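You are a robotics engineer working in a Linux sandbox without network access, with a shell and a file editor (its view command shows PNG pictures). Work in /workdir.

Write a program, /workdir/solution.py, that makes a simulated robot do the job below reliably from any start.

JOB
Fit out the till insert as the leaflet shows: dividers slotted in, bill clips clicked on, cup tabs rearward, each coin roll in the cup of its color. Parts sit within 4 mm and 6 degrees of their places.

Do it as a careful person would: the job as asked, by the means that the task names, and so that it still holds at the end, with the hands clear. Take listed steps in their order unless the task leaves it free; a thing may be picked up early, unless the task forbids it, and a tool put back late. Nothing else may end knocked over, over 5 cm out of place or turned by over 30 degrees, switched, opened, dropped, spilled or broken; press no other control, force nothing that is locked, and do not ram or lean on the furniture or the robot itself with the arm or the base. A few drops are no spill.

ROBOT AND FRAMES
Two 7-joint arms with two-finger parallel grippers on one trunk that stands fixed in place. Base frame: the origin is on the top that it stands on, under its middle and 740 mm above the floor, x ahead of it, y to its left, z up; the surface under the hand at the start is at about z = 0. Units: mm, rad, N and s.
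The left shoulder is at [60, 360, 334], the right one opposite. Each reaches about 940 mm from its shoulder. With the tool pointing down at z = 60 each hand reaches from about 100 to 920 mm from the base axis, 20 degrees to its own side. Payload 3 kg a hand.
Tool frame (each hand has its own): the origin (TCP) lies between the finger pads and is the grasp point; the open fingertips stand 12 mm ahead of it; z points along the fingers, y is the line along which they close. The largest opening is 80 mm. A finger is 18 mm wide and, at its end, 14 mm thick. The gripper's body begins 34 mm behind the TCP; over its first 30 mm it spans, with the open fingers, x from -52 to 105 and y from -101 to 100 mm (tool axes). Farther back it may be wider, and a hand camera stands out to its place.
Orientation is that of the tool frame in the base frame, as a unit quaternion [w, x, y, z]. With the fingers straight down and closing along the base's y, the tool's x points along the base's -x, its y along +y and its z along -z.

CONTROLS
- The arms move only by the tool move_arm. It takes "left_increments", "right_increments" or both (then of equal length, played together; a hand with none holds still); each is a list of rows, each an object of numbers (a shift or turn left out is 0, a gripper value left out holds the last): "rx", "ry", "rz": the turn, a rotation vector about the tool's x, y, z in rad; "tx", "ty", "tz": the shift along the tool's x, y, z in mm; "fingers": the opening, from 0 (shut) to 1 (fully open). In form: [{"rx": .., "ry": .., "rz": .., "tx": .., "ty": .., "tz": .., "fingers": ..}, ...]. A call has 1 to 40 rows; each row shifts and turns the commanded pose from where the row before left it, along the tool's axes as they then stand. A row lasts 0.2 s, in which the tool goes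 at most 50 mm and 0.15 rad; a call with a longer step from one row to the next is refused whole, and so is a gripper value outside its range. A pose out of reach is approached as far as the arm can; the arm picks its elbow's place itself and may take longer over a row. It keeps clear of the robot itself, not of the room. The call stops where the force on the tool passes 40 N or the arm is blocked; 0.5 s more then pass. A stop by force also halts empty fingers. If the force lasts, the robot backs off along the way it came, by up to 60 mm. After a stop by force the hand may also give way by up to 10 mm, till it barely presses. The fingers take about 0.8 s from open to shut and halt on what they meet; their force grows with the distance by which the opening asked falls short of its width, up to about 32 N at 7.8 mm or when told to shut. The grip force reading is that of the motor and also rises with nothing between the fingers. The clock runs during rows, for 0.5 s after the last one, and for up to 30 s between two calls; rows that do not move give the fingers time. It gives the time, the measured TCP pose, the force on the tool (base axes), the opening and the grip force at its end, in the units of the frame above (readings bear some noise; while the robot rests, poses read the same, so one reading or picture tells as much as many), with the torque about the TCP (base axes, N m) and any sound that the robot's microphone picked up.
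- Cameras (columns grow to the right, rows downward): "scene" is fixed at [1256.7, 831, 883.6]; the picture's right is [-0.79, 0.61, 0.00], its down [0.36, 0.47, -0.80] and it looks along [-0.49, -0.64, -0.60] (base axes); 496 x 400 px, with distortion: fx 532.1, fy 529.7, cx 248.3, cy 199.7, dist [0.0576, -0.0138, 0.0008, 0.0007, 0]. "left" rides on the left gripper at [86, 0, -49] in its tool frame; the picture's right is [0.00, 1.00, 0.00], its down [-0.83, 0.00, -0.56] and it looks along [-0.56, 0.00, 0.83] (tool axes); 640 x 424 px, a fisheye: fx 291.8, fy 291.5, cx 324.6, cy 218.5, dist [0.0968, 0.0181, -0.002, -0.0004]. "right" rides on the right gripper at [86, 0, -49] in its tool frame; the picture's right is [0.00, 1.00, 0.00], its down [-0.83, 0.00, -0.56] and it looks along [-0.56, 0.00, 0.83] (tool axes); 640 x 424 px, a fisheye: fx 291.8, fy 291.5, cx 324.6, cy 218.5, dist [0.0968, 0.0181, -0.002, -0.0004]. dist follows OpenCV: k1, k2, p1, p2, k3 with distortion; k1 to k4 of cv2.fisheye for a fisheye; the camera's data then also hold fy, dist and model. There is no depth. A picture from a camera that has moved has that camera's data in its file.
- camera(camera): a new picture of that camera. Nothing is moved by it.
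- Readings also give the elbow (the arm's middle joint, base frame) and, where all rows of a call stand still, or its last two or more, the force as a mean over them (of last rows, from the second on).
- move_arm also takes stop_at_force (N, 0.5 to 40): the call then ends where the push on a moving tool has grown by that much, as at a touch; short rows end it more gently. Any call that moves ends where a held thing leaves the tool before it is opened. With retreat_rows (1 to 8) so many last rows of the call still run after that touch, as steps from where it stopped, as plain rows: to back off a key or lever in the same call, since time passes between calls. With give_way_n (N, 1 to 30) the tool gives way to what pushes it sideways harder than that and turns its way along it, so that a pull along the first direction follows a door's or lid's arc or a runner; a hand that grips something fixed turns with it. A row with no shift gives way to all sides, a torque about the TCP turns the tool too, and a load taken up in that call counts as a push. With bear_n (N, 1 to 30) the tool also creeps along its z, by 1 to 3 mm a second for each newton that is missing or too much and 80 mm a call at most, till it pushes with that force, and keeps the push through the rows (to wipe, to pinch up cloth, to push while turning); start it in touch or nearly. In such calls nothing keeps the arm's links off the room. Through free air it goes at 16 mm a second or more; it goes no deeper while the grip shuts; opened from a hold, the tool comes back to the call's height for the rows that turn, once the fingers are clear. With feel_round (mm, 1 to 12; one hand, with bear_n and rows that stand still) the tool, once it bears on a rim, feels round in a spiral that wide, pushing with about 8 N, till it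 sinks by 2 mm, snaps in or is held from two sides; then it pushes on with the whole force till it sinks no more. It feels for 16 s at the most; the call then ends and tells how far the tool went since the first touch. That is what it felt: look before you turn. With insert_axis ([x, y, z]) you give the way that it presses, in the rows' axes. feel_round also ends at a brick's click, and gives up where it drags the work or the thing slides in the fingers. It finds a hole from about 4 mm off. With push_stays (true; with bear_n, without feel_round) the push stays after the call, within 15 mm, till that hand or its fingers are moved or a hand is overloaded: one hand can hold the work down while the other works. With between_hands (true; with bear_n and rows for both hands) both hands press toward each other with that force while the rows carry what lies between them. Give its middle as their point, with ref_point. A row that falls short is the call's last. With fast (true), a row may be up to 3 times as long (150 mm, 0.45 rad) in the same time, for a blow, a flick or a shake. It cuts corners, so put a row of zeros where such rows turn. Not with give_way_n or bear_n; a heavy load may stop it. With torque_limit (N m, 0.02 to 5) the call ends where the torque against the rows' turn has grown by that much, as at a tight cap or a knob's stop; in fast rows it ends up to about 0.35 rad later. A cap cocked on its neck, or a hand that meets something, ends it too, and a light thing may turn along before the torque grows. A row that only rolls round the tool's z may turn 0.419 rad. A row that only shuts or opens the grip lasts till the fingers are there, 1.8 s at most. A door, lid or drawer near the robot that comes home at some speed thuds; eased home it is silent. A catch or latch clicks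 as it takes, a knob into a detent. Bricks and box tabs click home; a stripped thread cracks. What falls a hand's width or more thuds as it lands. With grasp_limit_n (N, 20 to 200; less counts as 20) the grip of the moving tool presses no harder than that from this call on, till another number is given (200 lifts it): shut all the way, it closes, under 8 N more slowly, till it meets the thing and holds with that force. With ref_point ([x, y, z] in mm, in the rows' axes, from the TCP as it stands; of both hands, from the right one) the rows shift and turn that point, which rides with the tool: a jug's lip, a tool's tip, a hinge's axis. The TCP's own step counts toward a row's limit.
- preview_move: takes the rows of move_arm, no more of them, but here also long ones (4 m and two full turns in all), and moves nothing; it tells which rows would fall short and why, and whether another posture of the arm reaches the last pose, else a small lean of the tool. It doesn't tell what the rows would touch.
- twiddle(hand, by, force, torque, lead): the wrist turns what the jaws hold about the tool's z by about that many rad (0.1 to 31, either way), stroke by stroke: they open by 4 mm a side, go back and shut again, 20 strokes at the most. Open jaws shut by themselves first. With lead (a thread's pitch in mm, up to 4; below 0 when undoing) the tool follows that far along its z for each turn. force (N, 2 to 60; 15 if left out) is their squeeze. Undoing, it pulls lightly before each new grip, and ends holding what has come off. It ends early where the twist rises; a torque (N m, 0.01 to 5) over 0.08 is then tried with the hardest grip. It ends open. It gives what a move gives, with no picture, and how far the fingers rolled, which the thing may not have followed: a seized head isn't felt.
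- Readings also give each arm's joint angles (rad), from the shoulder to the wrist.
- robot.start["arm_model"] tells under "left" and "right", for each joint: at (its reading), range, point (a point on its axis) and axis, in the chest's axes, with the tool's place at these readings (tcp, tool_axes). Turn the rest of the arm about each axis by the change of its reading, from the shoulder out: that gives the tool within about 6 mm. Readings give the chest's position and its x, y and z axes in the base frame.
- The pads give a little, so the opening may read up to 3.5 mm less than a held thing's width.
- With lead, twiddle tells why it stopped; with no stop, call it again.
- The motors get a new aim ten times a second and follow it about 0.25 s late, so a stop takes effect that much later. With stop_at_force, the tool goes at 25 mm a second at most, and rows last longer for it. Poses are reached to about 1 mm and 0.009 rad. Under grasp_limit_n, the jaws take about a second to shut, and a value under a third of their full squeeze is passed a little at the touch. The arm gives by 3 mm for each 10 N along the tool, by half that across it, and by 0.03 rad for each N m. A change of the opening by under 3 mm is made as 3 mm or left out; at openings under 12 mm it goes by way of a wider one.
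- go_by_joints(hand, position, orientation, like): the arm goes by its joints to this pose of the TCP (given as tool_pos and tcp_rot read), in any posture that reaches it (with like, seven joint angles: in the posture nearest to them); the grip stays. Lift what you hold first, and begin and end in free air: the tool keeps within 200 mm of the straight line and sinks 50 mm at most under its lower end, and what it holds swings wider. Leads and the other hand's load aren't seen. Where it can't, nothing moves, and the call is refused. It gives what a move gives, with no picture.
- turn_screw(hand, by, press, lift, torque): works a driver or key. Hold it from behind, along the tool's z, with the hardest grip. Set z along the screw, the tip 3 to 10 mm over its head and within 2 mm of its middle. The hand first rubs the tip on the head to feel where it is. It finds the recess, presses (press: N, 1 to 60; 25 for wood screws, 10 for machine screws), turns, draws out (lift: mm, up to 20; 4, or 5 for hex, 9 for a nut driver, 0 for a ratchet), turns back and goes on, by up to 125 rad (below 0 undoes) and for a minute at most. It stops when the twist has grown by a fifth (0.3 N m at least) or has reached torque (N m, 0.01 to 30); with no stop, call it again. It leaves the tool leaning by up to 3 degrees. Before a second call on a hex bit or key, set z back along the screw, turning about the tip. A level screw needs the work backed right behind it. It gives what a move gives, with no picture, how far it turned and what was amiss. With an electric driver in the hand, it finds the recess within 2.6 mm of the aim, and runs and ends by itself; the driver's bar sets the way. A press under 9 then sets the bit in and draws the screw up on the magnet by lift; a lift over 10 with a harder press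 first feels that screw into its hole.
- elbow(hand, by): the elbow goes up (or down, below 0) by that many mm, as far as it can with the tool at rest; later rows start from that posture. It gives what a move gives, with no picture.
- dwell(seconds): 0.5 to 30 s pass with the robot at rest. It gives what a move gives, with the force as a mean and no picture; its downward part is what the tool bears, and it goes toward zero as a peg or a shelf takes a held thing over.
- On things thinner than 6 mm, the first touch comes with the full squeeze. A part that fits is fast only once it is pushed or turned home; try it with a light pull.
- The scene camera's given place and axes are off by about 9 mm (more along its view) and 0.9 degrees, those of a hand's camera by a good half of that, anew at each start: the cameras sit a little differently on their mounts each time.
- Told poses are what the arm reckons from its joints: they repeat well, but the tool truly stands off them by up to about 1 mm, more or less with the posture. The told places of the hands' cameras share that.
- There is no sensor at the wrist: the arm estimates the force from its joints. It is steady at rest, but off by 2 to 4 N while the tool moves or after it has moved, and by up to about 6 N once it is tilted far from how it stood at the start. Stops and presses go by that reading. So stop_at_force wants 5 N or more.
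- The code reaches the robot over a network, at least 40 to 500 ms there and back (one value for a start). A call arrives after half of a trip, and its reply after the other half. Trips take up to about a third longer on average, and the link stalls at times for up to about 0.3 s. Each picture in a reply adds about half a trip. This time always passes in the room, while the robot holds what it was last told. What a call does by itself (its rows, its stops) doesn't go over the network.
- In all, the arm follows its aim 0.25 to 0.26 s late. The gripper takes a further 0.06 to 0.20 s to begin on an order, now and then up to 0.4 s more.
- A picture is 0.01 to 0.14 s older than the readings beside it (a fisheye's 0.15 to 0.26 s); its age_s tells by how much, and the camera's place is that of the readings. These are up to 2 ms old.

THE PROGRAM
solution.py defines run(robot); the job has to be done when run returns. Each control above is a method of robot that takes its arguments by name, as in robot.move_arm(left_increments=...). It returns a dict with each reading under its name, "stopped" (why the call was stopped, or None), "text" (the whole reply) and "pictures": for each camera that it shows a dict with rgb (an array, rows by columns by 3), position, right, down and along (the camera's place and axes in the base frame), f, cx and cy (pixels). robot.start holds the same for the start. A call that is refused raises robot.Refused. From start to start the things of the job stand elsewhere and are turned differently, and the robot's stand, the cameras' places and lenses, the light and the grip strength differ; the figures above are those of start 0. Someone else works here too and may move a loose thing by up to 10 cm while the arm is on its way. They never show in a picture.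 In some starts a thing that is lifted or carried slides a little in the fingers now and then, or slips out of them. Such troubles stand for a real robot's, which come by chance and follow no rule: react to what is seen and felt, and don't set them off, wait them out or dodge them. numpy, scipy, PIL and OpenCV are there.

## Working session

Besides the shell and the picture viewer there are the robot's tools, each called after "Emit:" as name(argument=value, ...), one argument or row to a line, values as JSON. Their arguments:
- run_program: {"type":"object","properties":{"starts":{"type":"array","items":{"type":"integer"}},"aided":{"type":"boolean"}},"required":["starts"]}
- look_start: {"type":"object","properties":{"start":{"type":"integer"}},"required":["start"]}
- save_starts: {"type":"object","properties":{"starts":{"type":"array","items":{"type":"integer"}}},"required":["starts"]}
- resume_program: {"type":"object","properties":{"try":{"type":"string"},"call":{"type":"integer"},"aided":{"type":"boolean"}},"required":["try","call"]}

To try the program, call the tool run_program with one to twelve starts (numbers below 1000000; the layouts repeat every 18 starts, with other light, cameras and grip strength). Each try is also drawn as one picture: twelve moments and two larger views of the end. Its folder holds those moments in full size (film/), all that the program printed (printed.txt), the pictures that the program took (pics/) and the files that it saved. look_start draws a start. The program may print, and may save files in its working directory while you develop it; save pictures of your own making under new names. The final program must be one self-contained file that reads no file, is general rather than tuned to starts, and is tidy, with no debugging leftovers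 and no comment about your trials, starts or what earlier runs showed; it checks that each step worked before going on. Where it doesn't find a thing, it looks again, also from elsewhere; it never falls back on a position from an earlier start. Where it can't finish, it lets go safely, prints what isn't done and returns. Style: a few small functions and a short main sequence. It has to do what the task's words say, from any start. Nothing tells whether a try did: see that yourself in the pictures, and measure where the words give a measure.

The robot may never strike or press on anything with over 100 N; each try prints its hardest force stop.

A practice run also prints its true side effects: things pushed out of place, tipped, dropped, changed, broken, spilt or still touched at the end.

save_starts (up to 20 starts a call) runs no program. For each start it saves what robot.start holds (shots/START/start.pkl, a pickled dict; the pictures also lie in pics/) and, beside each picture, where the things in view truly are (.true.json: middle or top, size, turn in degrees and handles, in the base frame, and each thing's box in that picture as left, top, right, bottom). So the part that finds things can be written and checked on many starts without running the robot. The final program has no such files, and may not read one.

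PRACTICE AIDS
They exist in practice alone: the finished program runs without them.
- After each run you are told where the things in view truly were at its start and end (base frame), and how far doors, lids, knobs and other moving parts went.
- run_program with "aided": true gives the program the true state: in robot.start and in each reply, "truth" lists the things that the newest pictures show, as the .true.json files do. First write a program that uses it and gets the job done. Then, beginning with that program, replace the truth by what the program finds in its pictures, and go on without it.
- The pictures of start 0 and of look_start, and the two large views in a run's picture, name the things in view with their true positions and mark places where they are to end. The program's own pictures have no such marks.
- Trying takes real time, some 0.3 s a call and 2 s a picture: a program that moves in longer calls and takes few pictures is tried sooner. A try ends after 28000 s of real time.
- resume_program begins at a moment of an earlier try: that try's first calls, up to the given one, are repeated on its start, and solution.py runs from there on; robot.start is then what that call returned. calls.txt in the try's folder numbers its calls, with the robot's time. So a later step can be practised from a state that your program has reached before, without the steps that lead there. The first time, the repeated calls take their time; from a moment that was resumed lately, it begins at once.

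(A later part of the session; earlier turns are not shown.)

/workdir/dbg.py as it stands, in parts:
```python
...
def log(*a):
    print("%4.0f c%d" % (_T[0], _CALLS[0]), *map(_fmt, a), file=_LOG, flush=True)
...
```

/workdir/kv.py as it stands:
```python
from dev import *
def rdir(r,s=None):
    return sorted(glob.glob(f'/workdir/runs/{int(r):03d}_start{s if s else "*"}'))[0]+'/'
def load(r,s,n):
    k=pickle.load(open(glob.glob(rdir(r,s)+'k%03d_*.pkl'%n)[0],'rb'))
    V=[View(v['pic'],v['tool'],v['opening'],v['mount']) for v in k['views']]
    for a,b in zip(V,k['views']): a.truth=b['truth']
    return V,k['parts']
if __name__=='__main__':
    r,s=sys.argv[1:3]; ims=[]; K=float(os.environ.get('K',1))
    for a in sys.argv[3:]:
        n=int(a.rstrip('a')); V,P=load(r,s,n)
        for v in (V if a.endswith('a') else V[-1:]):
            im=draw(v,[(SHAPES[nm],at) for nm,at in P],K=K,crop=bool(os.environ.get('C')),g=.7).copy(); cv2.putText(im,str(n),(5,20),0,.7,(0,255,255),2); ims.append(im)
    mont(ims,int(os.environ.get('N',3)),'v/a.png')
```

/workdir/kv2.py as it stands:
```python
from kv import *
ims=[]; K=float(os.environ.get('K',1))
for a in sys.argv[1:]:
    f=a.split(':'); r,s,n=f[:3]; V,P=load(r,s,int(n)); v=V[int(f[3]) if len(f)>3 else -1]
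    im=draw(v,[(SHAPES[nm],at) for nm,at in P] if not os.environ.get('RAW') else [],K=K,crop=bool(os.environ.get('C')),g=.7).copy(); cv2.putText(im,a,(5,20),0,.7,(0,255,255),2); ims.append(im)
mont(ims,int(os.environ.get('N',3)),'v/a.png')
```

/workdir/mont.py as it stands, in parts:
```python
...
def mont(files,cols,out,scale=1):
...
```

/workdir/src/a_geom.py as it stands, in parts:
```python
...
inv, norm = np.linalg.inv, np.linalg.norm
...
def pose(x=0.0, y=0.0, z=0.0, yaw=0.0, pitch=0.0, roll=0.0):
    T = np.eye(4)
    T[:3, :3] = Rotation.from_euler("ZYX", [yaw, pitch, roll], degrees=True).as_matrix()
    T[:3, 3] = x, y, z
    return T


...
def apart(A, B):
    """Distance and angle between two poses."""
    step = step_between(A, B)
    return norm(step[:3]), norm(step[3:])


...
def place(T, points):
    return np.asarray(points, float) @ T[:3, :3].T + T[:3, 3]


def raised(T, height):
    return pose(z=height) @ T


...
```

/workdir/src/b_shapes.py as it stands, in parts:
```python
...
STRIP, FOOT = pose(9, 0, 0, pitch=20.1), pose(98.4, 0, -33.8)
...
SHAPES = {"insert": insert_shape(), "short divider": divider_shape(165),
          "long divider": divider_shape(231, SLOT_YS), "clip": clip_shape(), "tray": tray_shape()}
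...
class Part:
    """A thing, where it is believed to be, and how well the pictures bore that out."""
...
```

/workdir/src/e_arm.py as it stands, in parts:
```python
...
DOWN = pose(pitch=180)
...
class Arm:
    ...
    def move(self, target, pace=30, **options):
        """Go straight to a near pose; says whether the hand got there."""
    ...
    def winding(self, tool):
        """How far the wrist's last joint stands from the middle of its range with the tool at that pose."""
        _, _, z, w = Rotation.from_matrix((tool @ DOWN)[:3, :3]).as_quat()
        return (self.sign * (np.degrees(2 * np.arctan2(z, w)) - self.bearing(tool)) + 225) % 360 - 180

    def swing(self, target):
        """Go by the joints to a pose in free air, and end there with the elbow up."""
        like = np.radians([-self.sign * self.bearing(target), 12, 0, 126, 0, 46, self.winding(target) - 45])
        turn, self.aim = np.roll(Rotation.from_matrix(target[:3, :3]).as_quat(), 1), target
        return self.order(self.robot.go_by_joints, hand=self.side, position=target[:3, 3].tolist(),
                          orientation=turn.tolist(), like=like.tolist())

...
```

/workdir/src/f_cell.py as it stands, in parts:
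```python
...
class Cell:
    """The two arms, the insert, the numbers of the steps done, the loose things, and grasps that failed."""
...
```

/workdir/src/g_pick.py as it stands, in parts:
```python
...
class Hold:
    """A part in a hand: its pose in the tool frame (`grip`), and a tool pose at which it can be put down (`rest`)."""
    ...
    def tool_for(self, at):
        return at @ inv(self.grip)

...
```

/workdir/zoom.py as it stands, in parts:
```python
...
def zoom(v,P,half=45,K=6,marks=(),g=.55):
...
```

Emit:
run_program(
  starts=[19,24,35,32],
  aided=true,
)

```text
start 19: the program ran to its end; ended at 1433 s after 893 calls; force stops 0; side effects: none; picture: runs/016_start19/film.png
truly, at the start (base frame, mm): till insert middle [538.0, 52.0, 22.0], turned 91.0 degrees; long divider middle [415.0, 340.0, 22.0], turned 91.0 degrees; short divider middle [574.0, 230.0, 22.0], turned -179.0 degrees; short divider middle [574.0, 270.0, 22.0], turned -179.0 degrees; nickel cup middle [582.0, -242.0, 31.0], turned 83.0 degrees; nickel roll middle [462.0, -145.0, 15.0], turned 87.0 degrees; dime cup middle [577.0, -329.0, 31.0], turned 86.0 degrees; dime roll middle [491.0, 441.0, 13.0], turned 91.0 degrees; quarter cup middle [447.0, -322.0, 31.0], turned 89.0 degrees; quarter roll middle [494.0, 365.0, 16.0], turned -10.0 degrees; dollar cup middle [461.0, -220.0, 31.0], turned -99.0 degrees; dollar roll middle [592.0, -153.0, 18.0], turned 87.0 degrees; bill clip middle [506.0, 305.0, 14.0], turned -150.0 degrees; bill clip middle [615.0, 357.0, 14.0], turned -89.0 degrees; bill clip middle [602.0, 483.0, 11.0], turned 161.0 degrees; divider tray middle [533.0, 342.0, 17.0], turned 91.0 degrees
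truly, at the end (base frame, mm): till insert middle [537.0, 53.0, 22.0], turned 92.0 degrees; long divider middle [579.0, 55.0, 22.0], turned 92.0 degrees; short divider middle [497.0, 14.0, 22.0], turned -178.0 degrees; short divider middle [497.0, 91.0, 22.0], turned -178.0 degrees; nickel cup middle [634.0, -31.0, 31.0], turned 92.0 degrees; nickel roll middle [637.0, -31.0, 19.0], turned -86.0 degrees; dime cup middle [634.0, 27.0, 31.0], turned 92.0 degrees; dime roll middle [632.0, 28.0, 18.0], turned 92.0 degrees; quarter cup middle [632.0, 86.0, 31.0], turned 92.0 degrees; quarter roll middle [633.0, 85.0, 20.0], turned 92.0 degrees; dollar cup middle [631.0, 144.0, 31.0], turned 92.0 degrees; dollar roll middle [632.0, 143.0, 22.0], turned 92.0 degrees; bill clip middle [453.0, -26.0, 29.0], turned 91.0 degrees; bill clip middle [449.0, 128.0, 29.0], turned 91.0 degrees; bill clip middle [451.0, 51.0, 29.0], turned 91.0 degrees; divider tray middle [532.0, 348.0, 17.0], turned 90.0 degrees
Trying again: the orange cup is not where it was.
Trying again: the green roll has slipped in the hand.
Trying again: the green roll has slipped in the hand.
Trying again: the green roll has slipped in the hand.
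Trying again: the green roll has slipped in the hand.
Done.

start 24: the program ran to its end; ended at 1310 s after 708 calls; force stops 0; side effects: none; picture: runs/016_start24/film.png
truly, at the start (base frame, mm): till insert middle [470.0, 14.0, 22.0], turned 93.0 degrees; long divider middle [359.0, 298.0, 22.0], turned 90.0 degrees; short divider middle [518.0, 187.0, 22.0], turned -180.0 degrees; short divider middle [518.0, 227.0, 22.0], turned -180.0 degrees; nickel cup middle [578.0, -282.0, 31.0], turned -68.0 degrees; nickel roll middle [447.0, -199.0, 15.0], turned 88.0 degrees; dime cup middle [567.0, -380.0, 31.0], turned 87.0 degrees; dime roll middle [436.0, 399.0, 13.0], turned 90.0 degrees; quarter cup middle [437.0, -376.0, 31.0], turned 90.0 degrees; quarter roll middle [437.0, 339.0, 16.0], turned 90.0 degrees; dollar cup middle [448.0, -274.0, 31.0], turned -14.0 degrees; dollar roll middle [564.0, -199.0, 18.0], turned -83.0 degrees; bill clip middle [447.0, 284.0, 14.0], turned -156.0 degrees; bill clip middle [560.0, 292.0, 14.0], turned 104.0 degrees; bill clip middle [630.0, 410.0, 18.0], turned -171.0 degrees; divider tray middle [477.0, 299.0, 17.0], turned 90.0 degrees
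truly, at the end (base frame, mm): till insert middle [470.0, 14.0, 22.0], turned 93.0 degrees; long divider middle [512.0, 15.0, 22.0], turned 93.0 degrees; short divider middle [428.0, 50.0, 22.0], turned -177.0 degrees; short divider middle [432.0, -27.0, 22.0], turned 3.0 degrees; nickel cup middle [578.0, -282.0, 31.0], turned -68.0 degrees; nickel roll middle [447.0, -199.0, 15.0], turned 88.0 degrees; dime cup middle [567.0, -380.0, 31.0], turned 87.0 degrees; dime roll middle [436.0, 399.0, 13.0], turned 90.0 degrees; quarter cup middle [437.0, -376.0, 31.0], turned 90.0 degrees; quarter roll middle [437.0, 339.0, 17.0], turned 90.0 degrees; dollar cup middle [448.0, -274.0, 31.0], turned -14.0 degrees; dollar roll middle [564.0, -199.0, 18.0], turned -83.0 degrees; bill clip middle [445.0, 288.0, 14.0], turned -158.0 degrees; bill clip middle [389.0, -68.0, 29.0], turned 93.0 degrees; bill clip middle [384.0, 9.0, 29.0], turned 93.0 degrees; divider tray middle [477.0, 299.0, 17.0], turned 90.0 degrees
Trying again: the left hand did not get where it should.
Trying again: the left hand did not get where it should.
Trying again: the left hand did not get where it should.
Trying again: the left hand did not get where it should.
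Trying again: the left hand did not get where it should.
Trying again: the left hand did not get where it should.
Trying again: the left hand did not get where it should.
Trying again: the left hand did not get where it should.
Giving up: too many attempts have failed.
Not done: clip, blue cup, green cup, orange cup, grey cup, blue roll, green roll, orange roll, grey roll.

start 35: the program ran to its end; ended at 1050 s after 642 calls; force stops 0; side effects: none; picture: runs/016_start35/film.png
truly, at the start (base frame, mm): till insert middle [508.0, 43.0, 22.0], turned 90.0 degrees; long divider middle [443.0, 348.0, 22.0], turned 89.0 degrees; short divider middle [598.0, 232.0, 22.0], turned 179.0 degrees; short divider middle [598.0, 272.0, 22.0], turned 179.0 degrees; nickel cup middle [595.0, -237.0, 31.0], turned 86.0 degrees; nickel roll middle [470.0, -148.0, 15.0], turned 90.0 degrees; dime cup middle [595.0, -325.0, 31.0], turned 89.0 degrees; dime roll middle [522.0, 446.0, 13.0], turned 89.0 degrees; quarter cup middle [465.0, -325.0, 31.0], turned 92.0 degrees; quarter roll middle [521.0, 386.0, 16.0], turned 89.0 degrees; dollar cup middle [468.0, -223.0, 31.0], turned 14.0 degrees; dollar roll middle [600.0, -148.0, 18.0], turned 90.0 degrees; bill clip middle [573.0, 336.0, 14.0], turned -99.0 degrees; bill clip middle [636.0, 386.0, 27.0], turned 89.0 degrees; bill clip middle [658.0, 427.0, 14.0], turned 25.0 degrees; coin cup tray middle [530.0, -240.0, 6.0], turned 90.0 degrees
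truly, at the end (base frame, mm): till insert middle [507.0, 44.0, 22.0], turned 90.0 degrees; long divider middle [549.0, 44.0, 22.0], turned 90.0 degrees; short divider middle [466.0, 6.0, 22.0], turned -180.0 degrees; short divider middle [467.0, 82.0, 22.0], turned -180.0 degrees; nickel cup middle [602.0, -43.0, 31.0], turned 90.0 degrees; nickel roll middle [604.0, -44.0, 19.0], turned 90.0 degrees; dime cup middle [601.0, 15.0, 31.0], turned 90.0 degrees; dime roll middle [603.0, 16.0, 18.0], turned 90.0 degrees; quarter cup middle [602.0, 73.0, 31.0], turned 90.0 degrees; quarter roll middle [604.0, 73.0, 20.0], turned 90.0 degrees; dollar cup middle [601.0, 131.0, 31.0], turned 90.0 degrees; dollar roll middle [605.0, 131.0, 22.0], turned 90.0 degrees; bill clip middle [421.0, 43.0, 29.0], turned 90.0 degrees; bill clip middle [421.0, -34.0, 29.0], turned 90.0 degrees; bill clip middle [421.0, 121.0, 29.0], turned 90.0 degrees; divider tray middle [560.0, 346.0, 17.0], turned 89.0 degrees
Done.

start 32: the program crashed; ended at 598 s after 318 calls; force stops 8, the hardest at 46 N; side effects: till clip is still touched; picture: runs/016_start32/film.png
truly, at the start (base frame, mm): till insert middle [516.0, 65.0, 22.0], turned 89.0 degrees; long divider middle [443.0, 366.0, 22.0], turned 86.0 degrees; short divider middle [593.0, 243.0, 22.0], turned 176.0 degrees; short divider middle [595.0, 283.0, 22.0], turned 176.0 degrees; nickel cup middle [593.0, -232.0, 31.0], turned 84.0 degrees; nickel roll middle [472.0, -138.0, 15.0], turned 88.0 degrees; dime cup middle [563.0, -321.0, 31.0], turned 0.0 degrees; dime roll middle [527.0, 460.0, 13.0], turned 86.0 degrees; quarter cup middle [459.0, -314.0, 31.0], turned 90.0 degrees; quarter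 roll middle [512.0, 365.0, 16.0], turned -65.0 degrees; dollar cup middle [463.0, -226.0, 31.0], turned 93.0 degrees; dollar roll middle [602.0, -143.0, 18.0], turned 88.0 degrees; bill clip middle [634.0, 338.0, 27.0], turned 87.0 degrees; bill clip middle [642.0, 386.0, 14.0], turned -88.0 degrees; bill clip middle [643.0, 454.0, 27.0], turned 86.0 degrees; coin cup tray middle [528.0, -232.0, 6.0], turned 88.0 degrees
truly, at the end (base frame, mm): till insert middle [514.0, 64.0, 22.0], turned 88.0 degrees; long divider middle [556.0, 63.0, 22.0], turned 88.0 degrees; short divider middle [475.0, 104.0, 22.0], turned 178.0 degrees; short divider middle [473.0, 27.0, 22.0], turned 178.0 degrees; nickel cup middle [593.0, -232.0, 31.0], turned 84.0 degrees; nickel roll middle [472.0, -138.0, 15.0], turned 88.0 degrees; dime cup middle [563.0, -321.0, 31.0], turned 0.0 degrees; dime roll middle [528.0, 460.0, 13.0], turned 86.0 degrees; quarter cup middle [459.0, -314.0, 31.0], turned 90.0 degrees; quarter roll middle [512.0, 365.0, 17.0], turned -65.0 degrees; dollar cup middle [463.0, -226.0, 31.0], turned 93.0 degrees; dollar roll middle [602.0, -143.0, 18.0], turned 88.0 degrees; bill clip middle [426.0, -11.0, 29.0], turned 88.0 degrees; bill clip middle [655.0, 426.0, 66.0], turned 70.0 degrees; bill clip middle [428.0, 67.0, 29.0], turned 89.0 degrees; divider tray middle [561.0, 358.0, 17.0], turned 86.0 degrees
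Trying again: the clip has slipped in the hand.
Trying again: the left hand did not get where it should.
Trying again: the left hand did not get where it should.
Trying again: the left hand did not get where it should.
Trying again: the left hand did not get where it should.
Trying again: the left hand did not get where it should.
Trying again: the left hand did not get where it should.
Trying again: the left hand did not get where it should.
Giving up: too many attempts have failed.
Traceback (most recent call last):
  File "solution.py", line 1179, in run
    _run(_Spy(robot))
    ~~~~^^^^^^^^^^^^^
  File "solution.py", line 1134, in run
    free_hands(cell)
    ~~~~~~~~~~^^^^^^
  File "solution.py", line 1100, in free_hands
    put_down(arm)
    ~~~~~~~~^^^^^
  File "solution.py", line 966, in put_down
    arm.travel(raised(arm.hold.rest, 45))
    ~~~~~~~~~~^^^^^^^^^^^^^^^^^^^^^^^^^^^
  File "solution.py", line 629, in travel
    raise Trouble(f"the {self.side} hand did not get where it should")
<run_path>.Trouble: the left hand did not get where it should
```

```bash
cd /workdir; grep -n TROUBLE runs/016_start24/log.txt | head -3; n=$(grep -n TROUBLE runs/016_start24/log.txt | head -1 | cut -d: -f1); sed -n "$((n-12)),$((n+1))p" runs/016_start24/log.txt | cut -c1-420; echo; n=$(grep -n TROUBLE runs/016_start32/log.txt | head -1 | cut -d: -f1); sed -n "$((n-16)),$((n+10))p" runs/016_start32/log.txt | cut -c1-300; echo;  grep -B3 TROUBLE runs/016_start19/log.txt | cut -c1-200
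```

```text
227: 573 c359 TROUBLE the left hand did not get where it should
252: 675 c406 TROUBLE the left hand did not get where it should
277: 778 c453 TROUBLE the left hand did not get where it should
 539 c342 survey 290 clip (0.61 <482.6 316.7 12.8 | -156.9 0.0 93.5>) (0.34 <330.7 -14.3 33.1 | 34.4 7.6 -88.4>)
 539 c342 survey 290 tray (0.69 <473.0 299.2 -1.7 | 0.2 -0.1 -0.1>)
 539 c342 survey 290 green roll (0.73 <434.0 399.1 14.7 | 0.4 -0.4 0.0>)
 539 c342 survey 290 orange roll (0.81 <434.1 339.0 17.2 | 0.6 -0.7 0.0>)
 539 c342    kept 54 survey
 539 c342 grasp 5 clip 0.53 <482.6 316.7 12.8 | -156.9 0.0 93.5> <71.0 7.0 -22.7 | 0.0 20.1 90.0> (16 3 3)
 561 c347 refit clip 0.68 [0.7 0.9 0.2 -0.1 -0.2 0.4]
 561 c347    kept 55 refit
 565 c352 refit clip 0.68 [0.1 -0.1 0.1 0.0 -0.2 -0.0]
 565 c352    kept 56 refit
 571 c357 closed clip 2.00 [0.1 -0.3 -0.3 0.2 -0.2 0.0]
 573 c359 refused it found no way there; nothing moved
 573 c359 TROUBLE the left hand did not get where it should
 590 c369 find insert 0.66 <469.8 12.8 0.4 | 3.1 0.3 0.0>

 509 c270 survey 290 clip (0.68 <629.7 336.9 14.3 | 92.9 2.0 -92.4>) (0.36 <640.4 334.7 2.2 | 80.8 4.4 -178.0>)
 509 c270 survey 290 tray (0.68 <559.7 357.1 -0.9 | -3.9 -0.0 0.0>)
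 509 c270 survey 290 green roll (0.69 <527.8 459.0 13.0 | 176.3 -1.2 0.0>)
 509 c270 survey 290 orange roll (0.75 <512.7 363.6 16.5 | -155.4 0.0 0.0>)
 509 c270    kept 43 survey
 509 c270 grasp 5 clip 0.84 <629.7 336.9 14.3 | 92.9 2.0 -92.4> <71.0 -7.0 -22.7 | 0.0 20.1 -90.0> (16 3 3)
 532 c275 refit clip 0.76 [-0.1 -0.4 -0.0 0.0 0.3 0.2]
 532 c275    kept 44 refit
 538 c280 refit clip 0.75 [-0.0 0.1 0.1 -0.1 0.2 -0.0]
 538 c280    kept 45 refit
 546 c285 closed clip 2.20 [-0.6 -0.9 -0.3 -0.2 0.0 -0.1]
 558 c292       truth till insert [514.0, 64.0, 22.0] 88.00 0
 558 c292       truth long divider [556.0, 63.0, 22.0] 88.00 0
 558 c292       truth bill clip [505.0, 74.0, 125.0] 144.00 68
 558 c292 in hand clip 0.28 [1.2 -0.1 3.5 -0.0 4.4 0.0] w 2.20
 558 c292    kept 46 hand
 558 c292 TROUBLE the clip has slipped in the hand
 569 c297       .. move_arm stopped in row 3 (left hand): the force on the tool passed its limit at 42 N (the readings are from after the stop); the commanded pose is now the measured one stops so far: 1, the hardest at 42 N / stopped in row 3 (left hand): the force on the tool passed its limit at 4
 569 c297 TROUBLE the left hand did not get where it should
 571 c298       .. move_arm None stops so far: 1, the hardest at 42 N
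 572 c299       .. go_by_joints None stops so far: 1, the hardest at 42 N
 574 c300       .. move_arm stopped in row 3 (left hand): the force on the tool passed its limit at 46 N (the readings are from after the stop); the commanded pose is now the measured one stops so far: 2, the hardest at 46 N / stopped in row 3 (left hand): the force on the tool passed its limit at 4
 574 c300 TROUBLE the left hand did not get where it should
 575 c301       .. move_arm None stops so far: 2, the hardest at 46 N
 576 c302       .. go_by_joints None stops so far: 2, the hardest at 46 N
 578 c303       .. move_arm stopped in row 3 (left hand): the force on the tool passed its limit at 40 N (the readings are from after the stop); the commanded pose is now the measured one stops so far: 3, the hardest at 46 N / stopped in row 3 (left hand): the force on the tool passed its limit at 4
 578 c303 TROUBLE the left hand did not get where it should

 673 c433       truth quarter cup [513.0, -297.0, 31.0] 90.00 0
 673 c433 refit orange cup 0.05 [0.0 -0.0 0.0 0.0 -0.1 -0.0]
 673 c433    kept 70 refit
 673 c433 TROUBLE the orange cup is not where it was
--
 910 c586       truth dime roll [631.0, 25.0, 89.0] 91.00 2
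 910 c586 in hand green roll 0.32 [0.3 0.1 1.7 -0.0 -6.7 0.0] w 18.10
 910 c586    kept 93 hand
 910 c586 TROUBLE the green roll has slipped in the hand
--
1014 c643       truth dime roll [631.0, 26.0, 91.0] 91.00 8
1014 c643 in hand green roll 0.31 [-0.1 0.0 0.4 -0.0 0.7 0.0] w 17.90
1014 c643    kept 100 hand
1014 c643 TROUBLE the green roll has slipped in the hand
--
1112 c695       truth quarter roll [494.0, 369.0, 17.0] -10.00 1
1112 c695 in hand green roll 0.32 [0.4 0.0 1.1 -0.0 -7.4 0.0] w 17.90
1112 c695    kept 105 hand
1112 c695 TROUBLE the green roll has slipped in the hand
--
1200 c741 closed green roll 17.90 [0.7 -0.2 -0.3 0.1 0.2 0.2]
1209 c747 in hand green roll 0.32 [1.2 0.0 2.0 -0.0 -7.5 0.0] w 17.90
1209 c747    kept 110 hand
1209 c747 TROUBLE the green roll has slipped in the hand
```

```bash
cd /workdir; sed -n 1,3p runs/016_start24/calls.txt; sed -n 355,362p runs/016_start24/calls.txt | cut -c1-600; ls runs/016_start32 | head; K=1 N=3 python3 kv2.py 16:32:45 16:32:46 16:19:93 16:19:100 16:19:105 16:19:110
```

```text
1 2.7 s go_by_joints
2 4.7 s go_by_joints
3 5.8 s dwell
355 567.5 s move_arm
356 569.7 s move_arm
357 570.6 s move_arm
358 572.0 s move_arm
359 573.2 s move_arm
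360 574.2 s go_by_joints
361 575.5 s move_arm
362 578.5 s move_arm
calls.txt
film
film.png
k001_survey.pkl
k002_survey.pkl
k003_refit.pkl
k004_refit.pkl
k005_hand.pkl
k006_insert.pkl
k007_insert.pkl
```

View /workdir/v/a.png

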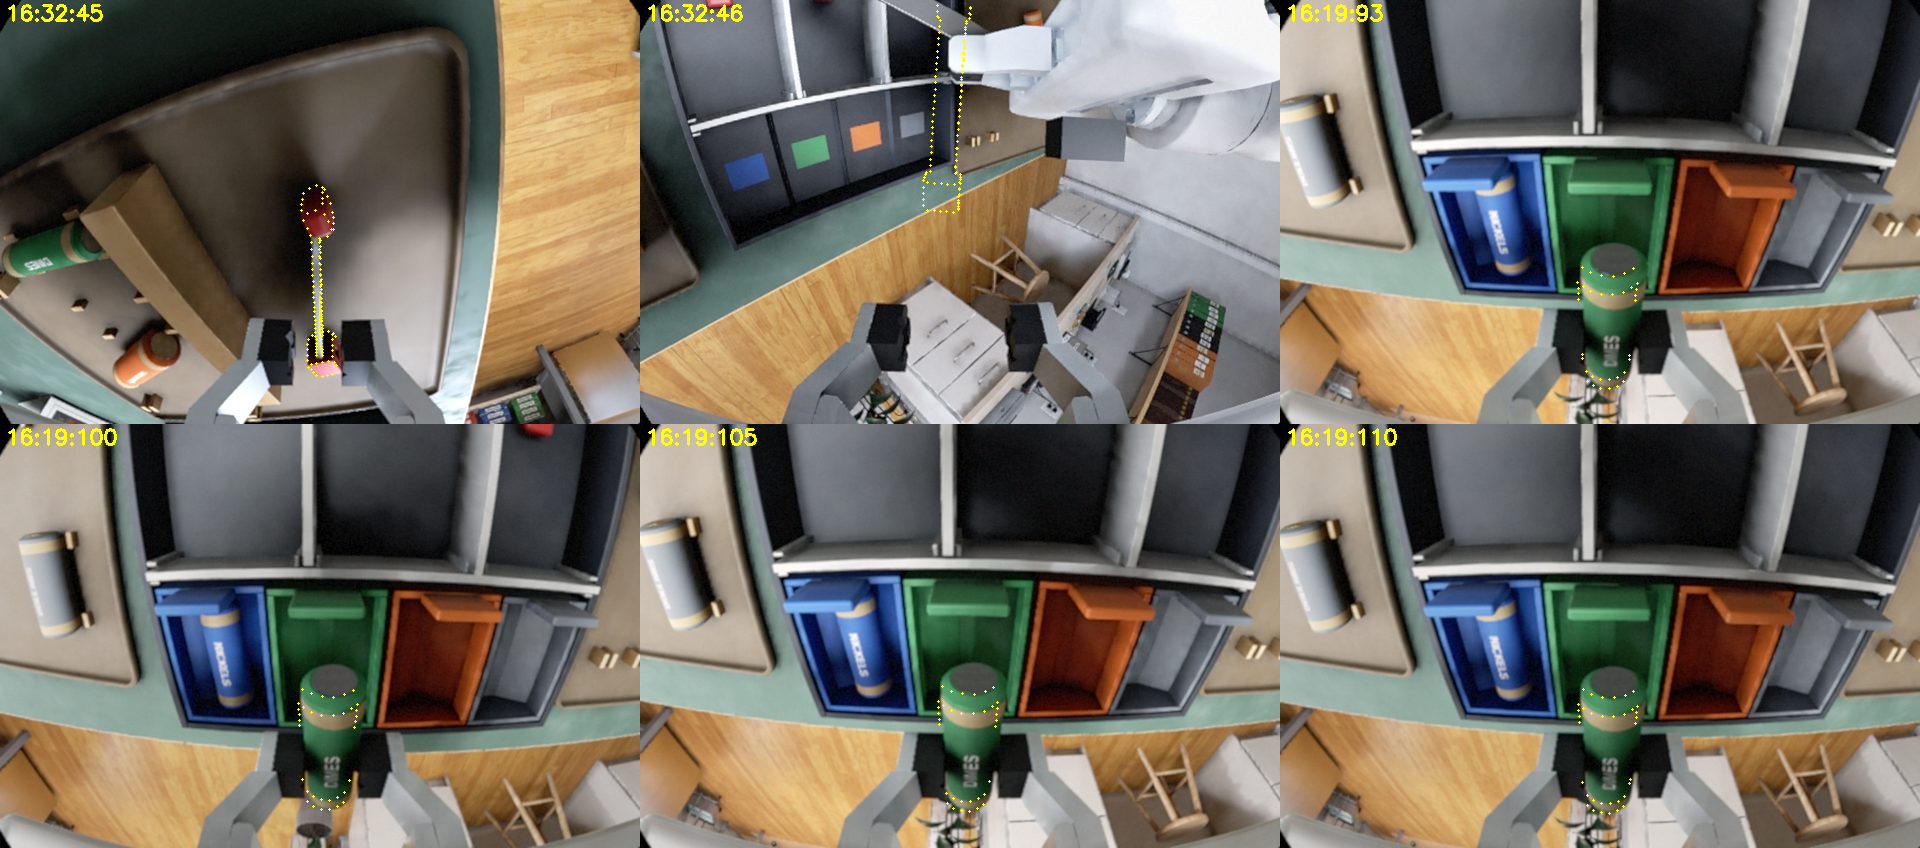

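```bash
cd /workdir; cat exp.sh; grep -h "in hand clip" runs/016_start{24,35,19}/log.txt | cut -c1-100; grep "truth till insert\|find insert\| insert 0" runs/016_start32/log.txt | tail -8; sed -n 283,293p runs/016_start32/calls.txt; python3 - <<'E'
import pickle,glob
s=pickle.load(open(glob.glob('shots/*/start.pkl')[0],'rb')) if glob.glob('shots/*/start.pkl') else None
print(s['arm_model']['left'] if s else 'none')
E
cat > e1.py <<'E'
def _run(robot):
    cell = Cell(robot); g = cell.left
    def t(tag):
        r = robot.camera(camera="scene"); r2 = robot.dwell(seconds=0.5)
        for c in r["truth"]:
            if c["name"] == "bill clip" and c["centre"][2] > 32 or c["name"] == "bill clip" and c["centre"][1] > 200:
                log(tag, place(inv(g.tool), c["centre"]), c["yaw"], c["tilt"], g.tool, np.degrees(r2["left_joint angles"]), r2["left_grip_width"])
    t("closed")
    grasp = STRIP @ pose(roll=90) @ pose(66, 0, 7, 180) @ DOWN
    hold = Hold(g, Part("clip", g.tool @ inv(grasp)), None)
    g.move(raised(g.aim, 45), pace=12); t("lifted")
    g.move(raised(g.aim, 135 - g.aim[2, 3])); t("up")
    tilted = pose(560, 64, 165, roll=45)
    spot = min((tilted @ pose(yaw=yaw) @ pose(-45) for yaw in (0, 180)), key=lambda at: hold.tool_for(at)[2, 2])
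    log(g.winding(g.tool), g.winding(hold.tool_for(spot)))
    g.swing(hold.tool_for(spot)); t("there")
    for k in range(3):
        robot.dwell(seconds=3); t("wait")
E
./exp.sh e1.py
```

```text
#!/bin/bash
# exp.sh tail.py : src + dbg + experiment that redefines _run
cd /workdir; cat src/[a-z]_*.py dbg.py "$1" > solution.py; python3 -m py_compile solution.py
 360 c227 in hand clip 0.72 [-1.4 1.2 -0.4 -0.3 1.3 -0.4] w 2.30
 385 c248 in hand clip 0.76 [0.8 0.2 -0.3 -0.0 -0.5 0.3] w 19.40
 438 c286 in hand clip 0.77 [-1.0 -2.4 -0.9 -0.1 -0.3 0.5] w 9.00
 463 c307 in hand clip 0.83 [0.7 0.2 0.1 -0.0 -1.2 -0.0] w 19.40
 362 c203 in hand clip 0.70 [-3.3 -0.7 0.8 0.0 0.7 0.1] w 19.40
 428 c240 in hand clip 0.79 [2.8 -0.5 -1.9 -0.2 -0.1 0.3] w 9.00
 458 c261 in hand clip 0.75 [0.2 0.2 0.5 0.0 -1.1 -0.2] w 19.40
 586 c318 in hand clip 0.74 [-3.5 0.0 -0.3 -0.1 0.4 -0.2] w 1.80
 616 c339 in hand clip 0.74 [-0.4 0.2 -1.2 0.0 -1.3 -0.4] w 19.40
 348 c203 in hand clip 0.82 [1.3 0.6 1.4 0.6 -1.4 0.2] w 9.00
 375 c224 in hand clip 0.83 [-0.1 0.5 2.0 -0.0 0.2 -0.1] w 19.40
 419 c256 in hand clip 0.47 [0.3 -0.4 0.4 0.0 1.6 -0.0] w 12.90
 453 c283 in hand clip 0.59 [-1.9 -0.9 0.5 0.1 1.6 -0.2] w 19.40
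 516 c320 in hand clip 0.83 [2.9 0.5 -0.4 0.8 -1.3 -0.1] w 9.00
 543 c341 in hand clip 0.87 [0.5 0.2 0.8 -0.1 -0.3 0.3] w 19.50
 310 c160 insert 0.69 [0.2 0.3 0.3 -0.0 0.1 0.0]
 314 c163 insert 0.70 [-1.7 0.5 -0.8 -0.2 0.1 -0.3]
 344 c182 insert 0.74 [-0.1 -0.4 0.1 -0.0 0.1 -0.0]
 373 c200 insert 0.70 [0.2 0.4 -0.0 0.0 -0.0 -0.1]
 399 c215 insert 0.71 [-1.2 -0.3 0.1 0.0 0.1 -0.1]
 430 c235 insert 0.74 [0.5 0.5 0.5 -0.1 0.0 0.0]
 457 c250 insert 0.71 [-0.7 0.2 0.1 -0.0 0.1 -0.2]
 558 c292       truth till insert [514.0, 64.0, 22.0] 88.00 0
283 542.2 s move_arm
284 544.7 s move_arm
285 546.0 s move_arm
286 547.7 s move_arm
287 549.2 s move_arm
288 552.6 s go_by_joints
289 554.3 s move_arm
290 556.7 s go_by_joints
291 558.1 s dwell
292 558.4 s camera
293 560.1 s move_arm
{'at': [0.1885, -0.1775, 0.11851, 2.31012, 0.02548, 1.00723, 0.29339], 'range': [[-2.86234, 2.86234], [-1.72788, 1.72788], [-2.86234, 2.86234], [0.10472, 3.03687], [-2.86234, 2.86234], [-0.57596, 3.12414], [-3.64774, 2.07694]], 'point': [[60.0, 360.0, 0.0], [60.0, 360.0, 0.0], [5.2, 370.5, 311.1], [82.6, 345.8, 325.5], [435.1, 237.7, 190.4], [435.1, 237.7, 190.4], [519.5, 212.3, 83.5]], 'axis': [[0.0, 0.0, -1.0], [0.1873, 0.9823, 0.0], [0.1735, -0.0331, -0.9843], [0.3003, 0.9536, 0.0209], [-0.81, 0.2434, 0.5336], [0.2874, 0.9578, -0.0006], [-0.0005, 0.0008, 1.0]], 'slides': [False, False, False, False, False, False, False], 'tcp': [519.5, 212.2, -16.5], 'tool_axes': [[-1.0, -0.0018, -0.0005], [-0.0018, 1.0, -0.0008], [0.0005, -0.0008, -1.0]]}
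```

Emit:
resume_program(
  try="016_start32",
  call=285,
  aided=true,
)

```text
start 32: the program ran to its end; ended at 578 s after 20 calls; force stops 0; side effects: till clip is still touched; picture: runs/017_start32/film.png
truly, at the start (base frame, mm): till insert middle [516.0, 65.0, 22.0], turned 89.0 degrees; long divider middle [443.0, 366.0, 22.0], turned 86.0 degrees; short divider middle [593.0, 243.0, 22.0], turned 176.0 degrees; short divider middle [595.0, 283.0, 22.0], turned 176.0 degrees; nickel cup middle [593.0, -232.0, 31.0], turned 84.0 degrees; nickel roll middle [472.0, -138.0, 15.0], turned 88.0 degrees; dime cup middle [563.0, -321.0, 31.0], turned 0.0 degrees; dime roll middle [527.0, 460.0, 13.0], turned 86.0 degrees; quarter cup middle [459.0, -314.0, 31.0], turned 90.0 degrees; quarter roll middle [512.0, 365.0, 16.0], turned -65.0 degrees; dollar cup middle [463.0, -226.0, 31.0], turned 93.0 degrees; dollar roll middle [602.0, -143.0, 18.0], turned 88.0 degrees; bill clip middle [634.0, 338.0, 27.0], turned 87.0 degrees; bill clip middle [642.0, 386.0, 14.0], turned -88.0 degrees; bill clip middle [643.0, 454.0, 27.0], turned 86.0 degrees; coin cup tray middle [528.0, -232.0, 6.0], turned 88.0 degrees
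truly, at the end (base frame, mm): till insert middle [515.0, 65.0, 22.0], turned 88.0 degrees; long divider middle [556.0, 63.0, 22.0], turned 88.0 degrees; short divider middle [475.0, 104.0, 22.0], turned 178.0 degrees; short divider middle [473.0, 27.0, 22.0], turned 178.0 degrees; nickel cup middle [593.0, -232.0, 31.0], turned 84.0 degrees; nickel roll middle [472.0, -138.0, 15.0], turned 88.0 degrees; dime cup middle [563.0, -321.0, 31.0], turned 0.0 degrees; dime roll middle [528.0, 460.0, 13.0], turned 86.0 degrees; quarter cup middle [459.0, -314.0, 31.0], turned 90.0 degrees; quarter roll middle [512.0, 365.0, 17.0], turned -65.0 degrees; dollar cup middle [463.0, -226.0, 31.0], turned 93.0 degrees; dollar roll middle [602.0, -143.0, 18.0], turned 88.0 degrees; bill clip middle [426.0, -11.0, 29.0], turned 88.0 degrees; bill clip middle [502.0, 74.0, 124.0], turned 143.0 degrees; bill clip middle [429.0, 67.0, 29.0], turned 89.0 degrees; divider tray middle [560.0, 358.0, 17.0], turned 86.0 degrees
```

```bash
cd /workdir; cut -c1-200 runs/017_start32/log.txt | grep -v " truth"; cat runs/017_start32/calls.txt | tail -22
```

```text
 548 c2 closed [-23.1 1.6 6.3] -32.00 92 <647.0 408.8 19.7 | 73.0 1.2 177.4> [-3.7 37.1 -0.9 117.7 6.6 23.4 -117.3] 2.20
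 552 c5 lifted [-22.9 1.1 5.8] -30.00 92 <647.3 408.4 64.3 | 73.2 1.2 177.4> [-3.6 31.1 -1.2 119.4 5.7 27.6 -116.4] 2.20
 555 c8 up [10.5 1.6 41.2] 74.00 113 <646.9 407.8 134.3 | 73.2 1.2 177.4> [-3.6 22.5 -1.4 120.4 4.5 35.3 -115.2] 2.60
 555 c8 -66.42 55.02
 560 c11 there [34.6 1.1 29.1] 143.00 68 <534.0 85.4 153.8 | 165.3 14.3 -136.8> [-30.8 25.1 55.4 133.8 57.1 26.1 -52.6] 2.60
 566 c14 wait [34.6 1.1 29.1] 143.00 68 <534.0 85.4 153.8 | 165.3 14.3 -136.8> [-30.8 25.1 55.4 133.8 57.1 26.1 -52.6] 2.60
 572 c17 wait [34.6 1.1 29.1] 143.00 68 <534.0 85.4 153.8 | 165.3 14.3 -136.8> [-30.8 25.1 55.4 133.8 57.1 26.1 -52.6] 2.60
 578 c20 wait [34.6 1.1 29.1] 143.00 68 <534.0 85.4 153.8 | 165.3 14.3 -136.8> [-30.8 25.1 55.4 133.8 57.1 26.1 -52.6] 2.60
284 544.7 s move_arm
285 546.0 s move_arm
286 546.4 s camera
287 548.1 s dwell
288 549.8 s move_arm
289 550.2 s camera
290 551.8 s dwell
291 553.2 s move_arm
292 553.6 s camera
293 555.2 s dwell
294 558.6 s go_by_joints
295 558.9 s camera
296 560.5 s dwell
297 564.4 s dwell
298 564.7 s camera
299 566.3 s dwell
300 570.2 s dwell
301 570.6 s camera
302 572.2 s dwell
303 576.0 s dwell
304 576.4 s camera
305 578.0 s dwell
```

```bash
cd /workdir; cat > e1.py <<'E'
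def _run(robot):
    cell = Cell(robot); g = cell.left
    def t(tag):
        r = robot.camera(camera="scene"); r2 = robot.dwell(seconds=0.5)
        for c in r["truth"]:
            if c["name"] == "bill clip" and c["centre"][2] > 32 or c["name"] == "bill clip" and c["centre"][1] > 200:
                log(tag, place(inv(g.tool), c["centre"]), c["yaw"], c["tilt"], g.tool[2, 3], r2["left_grip_width"], r2["left_grip_force"])
    t("closed")
    for k in range(8):
        g.move(raised(g.aim, 15), pace=4); t("lifted")
    for k in range(3):
        g.move(pose(0, 30 * (-1) ** k) @ g.aim, pace=30); t("side")
E
./exp.sh e1.py
```

```text
(no output)
```

Emit:
resume_program(
  try="016_start32",
  call=285,
  aided=true,
)

```text
start 32: the program ran to its end; ended at 587 s after 35 calls; force stops 0; side effects: till clip is still touched; picture: runs/018_start32/film.png
truly, at the start (base frame, mm): till insert middle [516.0, 65.0, 22.0], turned 89.0 degrees; long divider middle [443.0, 366.0, 22.0], turned 86.0 degrees; short divider middle [593.0, 243.0, 22.0], turned 176.0 degrees; short divider middle [595.0, 283.0, 22.0], turned 176.0 degrees; nickel cup middle [593.0, -232.0, 31.0], turned 84.0 degrees; nickel roll middle [472.0, -138.0, 15.0], turned 88.0 degrees; dime cup middle [563.0, -321.0, 31.0], turned 0.0 degrees; dime roll middle [527.0, 460.0, 13.0], turned 86.0 degrees; quarter cup middle [459.0, -314.0, 31.0], turned 90.0 degrees; quarter roll middle [512.0, 365.0, 16.0], turned -65.0 degrees; dollar cup middle [463.0, -226.0, 31.0], turned 93.0 degrees; dollar roll middle [602.0, -143.0, 18.0], turned 88.0 degrees; bill clip middle [634.0, 338.0, 27.0], turned 87.0 degrees; bill clip middle [642.0, 386.0, 14.0], turned -88.0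 degrees; bill clip middle [643.0, 454.0, 27.0], turned 86.0 degrees; coin cup tray middle [528.0, -232.0, 6.0], turned 88.0 degrees
truly, at the end (base frame, mm): till insert middle [515.0, 66.0, 22.0], turned 88.0 degrees; long divider middle [557.0, 64.0, 22.0], turned 88.0 degrees; short divider middle [475.0, 105.0, 22.0], turned 178.0 degrees; short divider middle [473.0, 28.0, 22.0], turned 178.0 degrees; nickel cup middle [593.0, -232.0, 31.0], turned 84.0 degrees; nickel roll middle [472.0, -138.0, 15.0], turned 88.0 degrees; dime cup middle [563.0, -321.0, 31.0], turned 0.0 degrees; dime roll middle [528.0, 460.0, 13.0], turned 86.0 degrees; quarter cup middle [459.0, -314.0, 31.0], turned 90.0 degrees; quarter roll middle [512.0, 365.0, 17.0], turned -65.0 degrees; dollar cup middle [463.0, -226.0, 31.0], turned 93.0 degrees; dollar roll middle [602.0, -143.0, 18.0], turned 88.0 degrees; bill clip middle [427.0, -10.0, 29.0], turned 88.0 degrees; bill clip middle [643.0, 415.0, 132.0], turned -29.0 degrees; bill clip middle [429.0, 68.0, 29.0], turned 89.0 degrees; divider tray middle [560.0, 358.0, 17.0], turned 86.0 degrees
```

```bash
cd /workdir; cut -c1-200 runs/018_start32/log.txt | grep -v " truth"
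```

```text
 548 c2 closed [-23.1 1.6 6.3] -32.00 92 19.70 2.20 22.80
 552 c5 lifted [-22.9 1.1 6.3] -30.00 92 34.80 2.20 23.50
 555 c8 lifted [-22.5 1.1 6.6] -30.00 92 49.10 2.20 23.30
 559 c11 lifted [-22.4 1.6 6.4] -30.00 92 63.90 2.20 23.00
 563 c14 lifted [-22.2 1.7 5.9] -29.00 92 78.40 2.20 22.70
 566 c17 lifted [-23.1 1.6 6.2] -29.00 92 93.60 2.20 22.60
 570 c20 lifted [-23.1 1.4 7.1] -29.00 92 108.60 2.20 22.80
 574 c23 lifted [-23.0 1.5 6.5] -29.00 92 123.00 2.20 22.80
 577 c26 lifted [-22.6 1.5 6.8] -29.00 92 138.30 2.20 23.60
 581 c29 side [-23.1 1.0 7.0] -29.00 92 138.50 2.20 23.00
 584 c32 side [-23.2 1.2 6.3] -29.00 92 137.80 2.20 23.30
 587 c35 side [-22.0 1.2 6.6] -29.00 92 138.10 2.20 23.00
```

```bash
cd /workdir; cat > e1.py <<'E'
def _run(robot):
    cell = Cell(robot); g = cell.left
    def t(tag):
        r = robot.camera(camera="scene"); r2 = robot.dwell(seconds=0.5)
        for c in r["truth"]:
            if c["name"] == "bill clip" and c["centre"][2] > 32 or c["name"] == "bill clip" and c["centre"][1] > 200:
                log(tag, place(inv(g.tool), c["centre"]), c["yaw"], c["tilt"], g.tool[2, 3], r2["left_grip_width"], r2["left_grip_force"])
    t("closed")
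    g.move(raised(g.aim, 115), pace=4); t("lifted")
    for pace in (10, 20, 30, 49, 49):
        g.move(raised(g.aim, 98), pace=pace); t(("up", pace))
        g.move(raised(g.aim, -98), pace=pace); t(("down", pace))
E
./exp.sh e1.py
```

```text
(no output)
```

Emit:
resume_program(
  try="016_start32",
  call=285,
  aided=true,
)

```text
start 32: the program ran to its end; ended at 596 s after 35 calls; force stops 0; side effects: till clip is still touched; picture: runs/019_start32/film.png
truly, at the start (base frame, mm): till insert middle [516.0, 65.0, 22.0], turned 89.0 degrees; long divider middle [443.0, 366.0, 22.0], turned 86.0 degrees; short divider middle [593.0, 243.0, 22.0], turned 176.0 degrees; short divider middle [595.0, 283.0, 22.0], turned 176.0 degrees; nickel cup middle [593.0, -232.0, 31.0], turned 84.0 degrees; nickel roll middle [472.0, -138.0, 15.0], turned 88.0 degrees; dime cup middle [563.0, -321.0, 31.0], turned 0.0 degrees; dime roll middle [527.0, 460.0, 13.0], turned 86.0 degrees; quarter cup middle [459.0, -314.0, 31.0], turned 90.0 degrees; quarter roll middle [512.0, 365.0, 16.0], turned -65.0 degrees; dollar cup middle [463.0, -226.0, 31.0], turned 93.0 degrees; dollar roll middle [602.0, -143.0, 18.0], turned 88.0 degrees; bill clip middle [634.0, 338.0, 27.0], turned 87.0 degrees; bill clip middle [642.0, 386.0, 14.0], turned -88.0 degrees; bill clip middle [643.0, 454.0, 27.0], turned 86.0 degrees; coin cup tray middle [528.0, -232.0, 6.0], turned 88.0 degrees
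truly, at the end (base frame, mm): till insert middle [515.0, 66.0, 22.0], turned 88.0 degrees; short divider middle [475.0, 105.0, 22.0], turned 178.0 degrees; short divider middle [473.0, 28.0, 22.0], turned 178.0 degrees; nickel cup middle [593.0, -232.0, 31.0], turned 84.0 degrees; nickel roll middle [472.0, -138.0, 15.0], turned 88.0 degrees; dime cup middle [563.0, -321.0, 31.0], turned 0.0 degrees; dime roll middle [528.0, 460.0, 13.0], turned 86.0 degrees; quarter cup middle [459.0, -314.0, 31.0], turned 90.0 degrees; quarter roll middle [512.0, 365.0, 17.0], turned -65.0 degrees; dollar cup middle [463.0, -226.0, 31.0], turned 93.0 degrees; dollar roll middle [602.0, -143.0, 18.0], turned 88.0 degrees; bill clip middle [427.0, -10.0, 29.0], turned 88.0 degrees; bill clip middle [643.0, 385.0, 130.0], turned -28.0 degrees; bill clip middle [429.0, 68.0, 29.0], turned 89.0 degrees; divider tray middle [560.0, 358.0, 17.0], turned 86.0 degrees; coin cup tray middle [528.0, -232.0, 6.0], turned 88.0 degrees
```

```bash
cd /workdir; cut -c1-200 runs/019_start32/log.txt | grep -v " truth"
```

```text
 548 c2 closed [-23.1 1.6 6.3] -32.00 92 19.70 2.20 22.80
 557 c5 lifted [-23.0 1.8 7.1] -30.00 92 135.50 2.20 23.50
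 562 c8 (up 10) [-22.6 0.9 6.6] -30.00 92 234.10 2.20 23.10
 567 c11 (down 10) [-23.1 1.0 6.5] -29.00 92 136.00 2.20 23.00
 570 c14 (up 20) [-22.7 1.1 6.4] -30.00 92 233.90 2.20 22.30
 574 c17 (down 20) [-22.8 0.6 6.5] -29.00 92 136.00 2.20 22.80
 578 c20 (up 30) [-22.6 1.5 6.7] -29.00 92 234.20 2.20 22.60
 582 c23 (down 30) [-23.2 1.1 6.1] -29.00 92 135.60 2.20 22.80
 585 c26 (up 49) [-22.7 1.4 6.8] -29.00 92 234.30 2.20 23.30
 588 c29 (down 49) [-23.3 1.4 6.0] -29.00 92 135.50 2.20 23.00
 592 c32 (up 49) [-22.5 1.2 7.3] -28.00 92 233.80 2.20 22.90
 596 c35 (down 49) [-22.7 1.2 6.8] -28.00 92 136.30 2.20 22.90
```

```bash
cd /workdir; cat zoom.py | head -30; cat pfit.py | head -50; grep -h "in hand .* roll" -A1 runs/015_start31/log.txt runs/016_start{19,35}/log.txt | grep -v "^--" | cut -c1-90 | paste - -
```

```text
from kv import *
def zoom(v,P,half=45,K=6,marks=(),g=.55):
    c=v.pixels(np.array([P],float))[0]; x0,y0=int(c[0]-half),int(c[1]-half)
    im=(255*(v.rgb/255)**g).astype(np.uint8)[:,:,::-1]
    M=np.array([[K,0,(-x0+.5)*K-.5],[0,K,(-y0+.5)*K-.5]],float)
    im=cv2.warpAffine(im,M,(2*half*K,2*half*K),flags=cv2.INTER_CUBIC)
    for line in marks:
        q=v.pixels(np.linspace(line[0],line[1],8))@M[:,:2].T+M[:,2]
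        cv2.polylines(im,[np.rint(q*4).astype(np.int32)],False,(0,255,255),1,cv2.LINE_AA,2)
    return im
from kv import *
def pfit(views,make,p0,at,spread=(3,3,1,.3,.3,1),reaches=(8,6,4,3,2,2,2),sig=3):
    """make(dict)->Shape. fits params + pose"""
    keys=list(p0); p=dict(p0)
    for reach in reaches:
        sh=make(p); rows=[];offs=[];cl=[]
        D=[]
        for k in keys:
            q=dict(p); q[k]+=1e-3; s2=make(q)
            D.append((s2.points-sh.points)/1e-3 if len(s2.points)==len(sh.points) else np.zeros_like(sh.points))
        for v in views:
            t=Trace(v,sh,at,reach)
            if t.count<4: continue
            loc=place(inv(at),t.points); idx=np.array([norm(sh.points-l,axis=1).argmin() for l in loc])
            J=[((v.pixels(place(at,loc+0.1*d[idx]))-t.pixels)*t.across).sum(1)/0.1 for d in D]
            o,c=t.nearest(reach); rows.append(np.c_[t.slopes(at),np.array(J).T]); offs.append(o); cl.append(c)
        st=solve(np.concatenate(rows),np.concatenate(offs),np.concatenate(cl),reach,np.zeros(6+len(keys)),list(spread)+[sig]*len(keys))
        at=at@nudge(st[:6])
        for k,d in zip(keys,st[6:]): p[k]+=d
    return p,at,agreement(views,make(p),at)
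 706 c482 in hand blue roll 0.58 [-0.2 0.1 1.5 -0.0 3.3 0.1] w 21.40	 706 c482    kept 79 hand
 747 c517 in hand green roll 0.54 [-0.3 0.4 0.5 -0.0 -1.1 0.1] w 18.00	 747 c517    kept 85 hand
 786 c552 in hand orange roll 0.51 [-0.6 0.0 0.1 -0.0 0.3 -0.0] w 24.60	 786 c552    kept 91 hand
 829 c588 in hand grey roll 0.44 [0.3 -0.1 2.3 0.0 0.9 0.0] w 26.90	 829 c588    kept 97 hand
 863 c550 in hand blue roll 0.65 [0.3 -0.2 0.7 0.0 -0.4 -0.1] w 21.40	 863 c550    kept 87 hand
 910 c586 in hand green roll 0.32 [0.3 0.1 1.7 -0.0 -6.7 0.0] w 18.10	 910 c586    kept 93 hand
1008 c638 in hand green roll 0.35 [0.9 0.0 1.8 -0.0 -7.2 0.0] w 17.90	1008 c638    kept 98 hand
1014 c643 in hand green roll 0.31 [-0.1 0.0 0.4 -0.0 0.7 0.0] w 17.90	1014 c643    kept 100 hand
1112 c695 in hand green roll 0.32 [0.4 0.0 1.1 -0.0 -7.4 0.0] w 17.90	1112 c695    kept 105 hand
1209 c747 in hand green roll 0.32 [1.2 0.0 2.0 -0.0 -7.5 0.0] w 17.90	1209 c747    kept 110 hand
1301 c797 in hand green roll 0.35 [-0.2 0.3 -0.4 -0.0 0.0 0.0] w 18.10	1301 c797    kept 115 hand
1349 c833 in hand grey roll 0.51 [0.1 -0.1 0.6 0.0 0.1 -0.0] w 27.00	1349 c833    kept 121 hand
1396 c869 in hand orange roll 0.41 [0.0 0.5 -1.6 -0.0 0.2 0.1] w 24.40	1396 c869    kept 127 hand
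 856 c507 in hand blue roll 0.55 [-0.1 -0.0 -0.3 0.0 0.3 0.0] w 21.30	 856 c507    kept 82 hand
 905 c543 in hand green roll 0.46 [1.2 0.5 -0.2 -0.0 0.1 0.0] w 17.80	 905 c543    kept 88 hand
 954 c578 in hand orange roll 0.36 [-0.4 0.1 -3.1 -0.0 6.6 0.0] w 24.20	 954 c578    kept 94 hand
 960 c583 in hand orange roll 0.40 [0.9 0.1 0.1 -0.0 -1.0 -0.0] w 24.20	 960 c583    kept 96 hand
1010 c619 in hand grey roll 0.48 [-0.4 -0.1 1.6 0.0 2.3 -0.0] w 26.80	1010 c619    kept 102 hand
```

```bash
cd /workdir; cat > z1.py <<'E'
from zoom import *
ims=[]
for r,s,n in ((16,19,87),(16,19,93),(16,19,127),(16,19,121),(16,35,82),(16,35,88),(16,35,94),(15,31,97)):
    V,P=load(r,s,n); v=V[0]; name=P[0][0]; sh=SHAPES[name]
    at=min((v.tool@inv(pose(0,0,8,yaw)@DOWN) for yaw in (0,180)),key=lambda a:apart(a,P[0][1])[1])
    e=np.sign(place(inv(at),v.eye)[0]); R=sh.radius
    a=np.radians(np.arange(-80,81,20))
    marks=[]
    for x,rr,aa in ((22.3,R,a),(29.3,R,a),(33,R,np.radians(np.arange(0,361,20))),(-22.3,R,a),(-29.3,R,a)):
        ring=place(at,np.c_[np.full(len(aa),e*x),rr*np.sin(aa),rr*np.cos(aa)]); marks+=[ring[i:i+2] for i in range(0,len(aa)-1,2)]
    ims.append(zoom(v,place(at,(e*8,0,5)),half=95,K=2,marks=marks,g=.8))
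mont(ims,4,'v/a.png')
E
python3 z1.py
```

```text
(no output)
```

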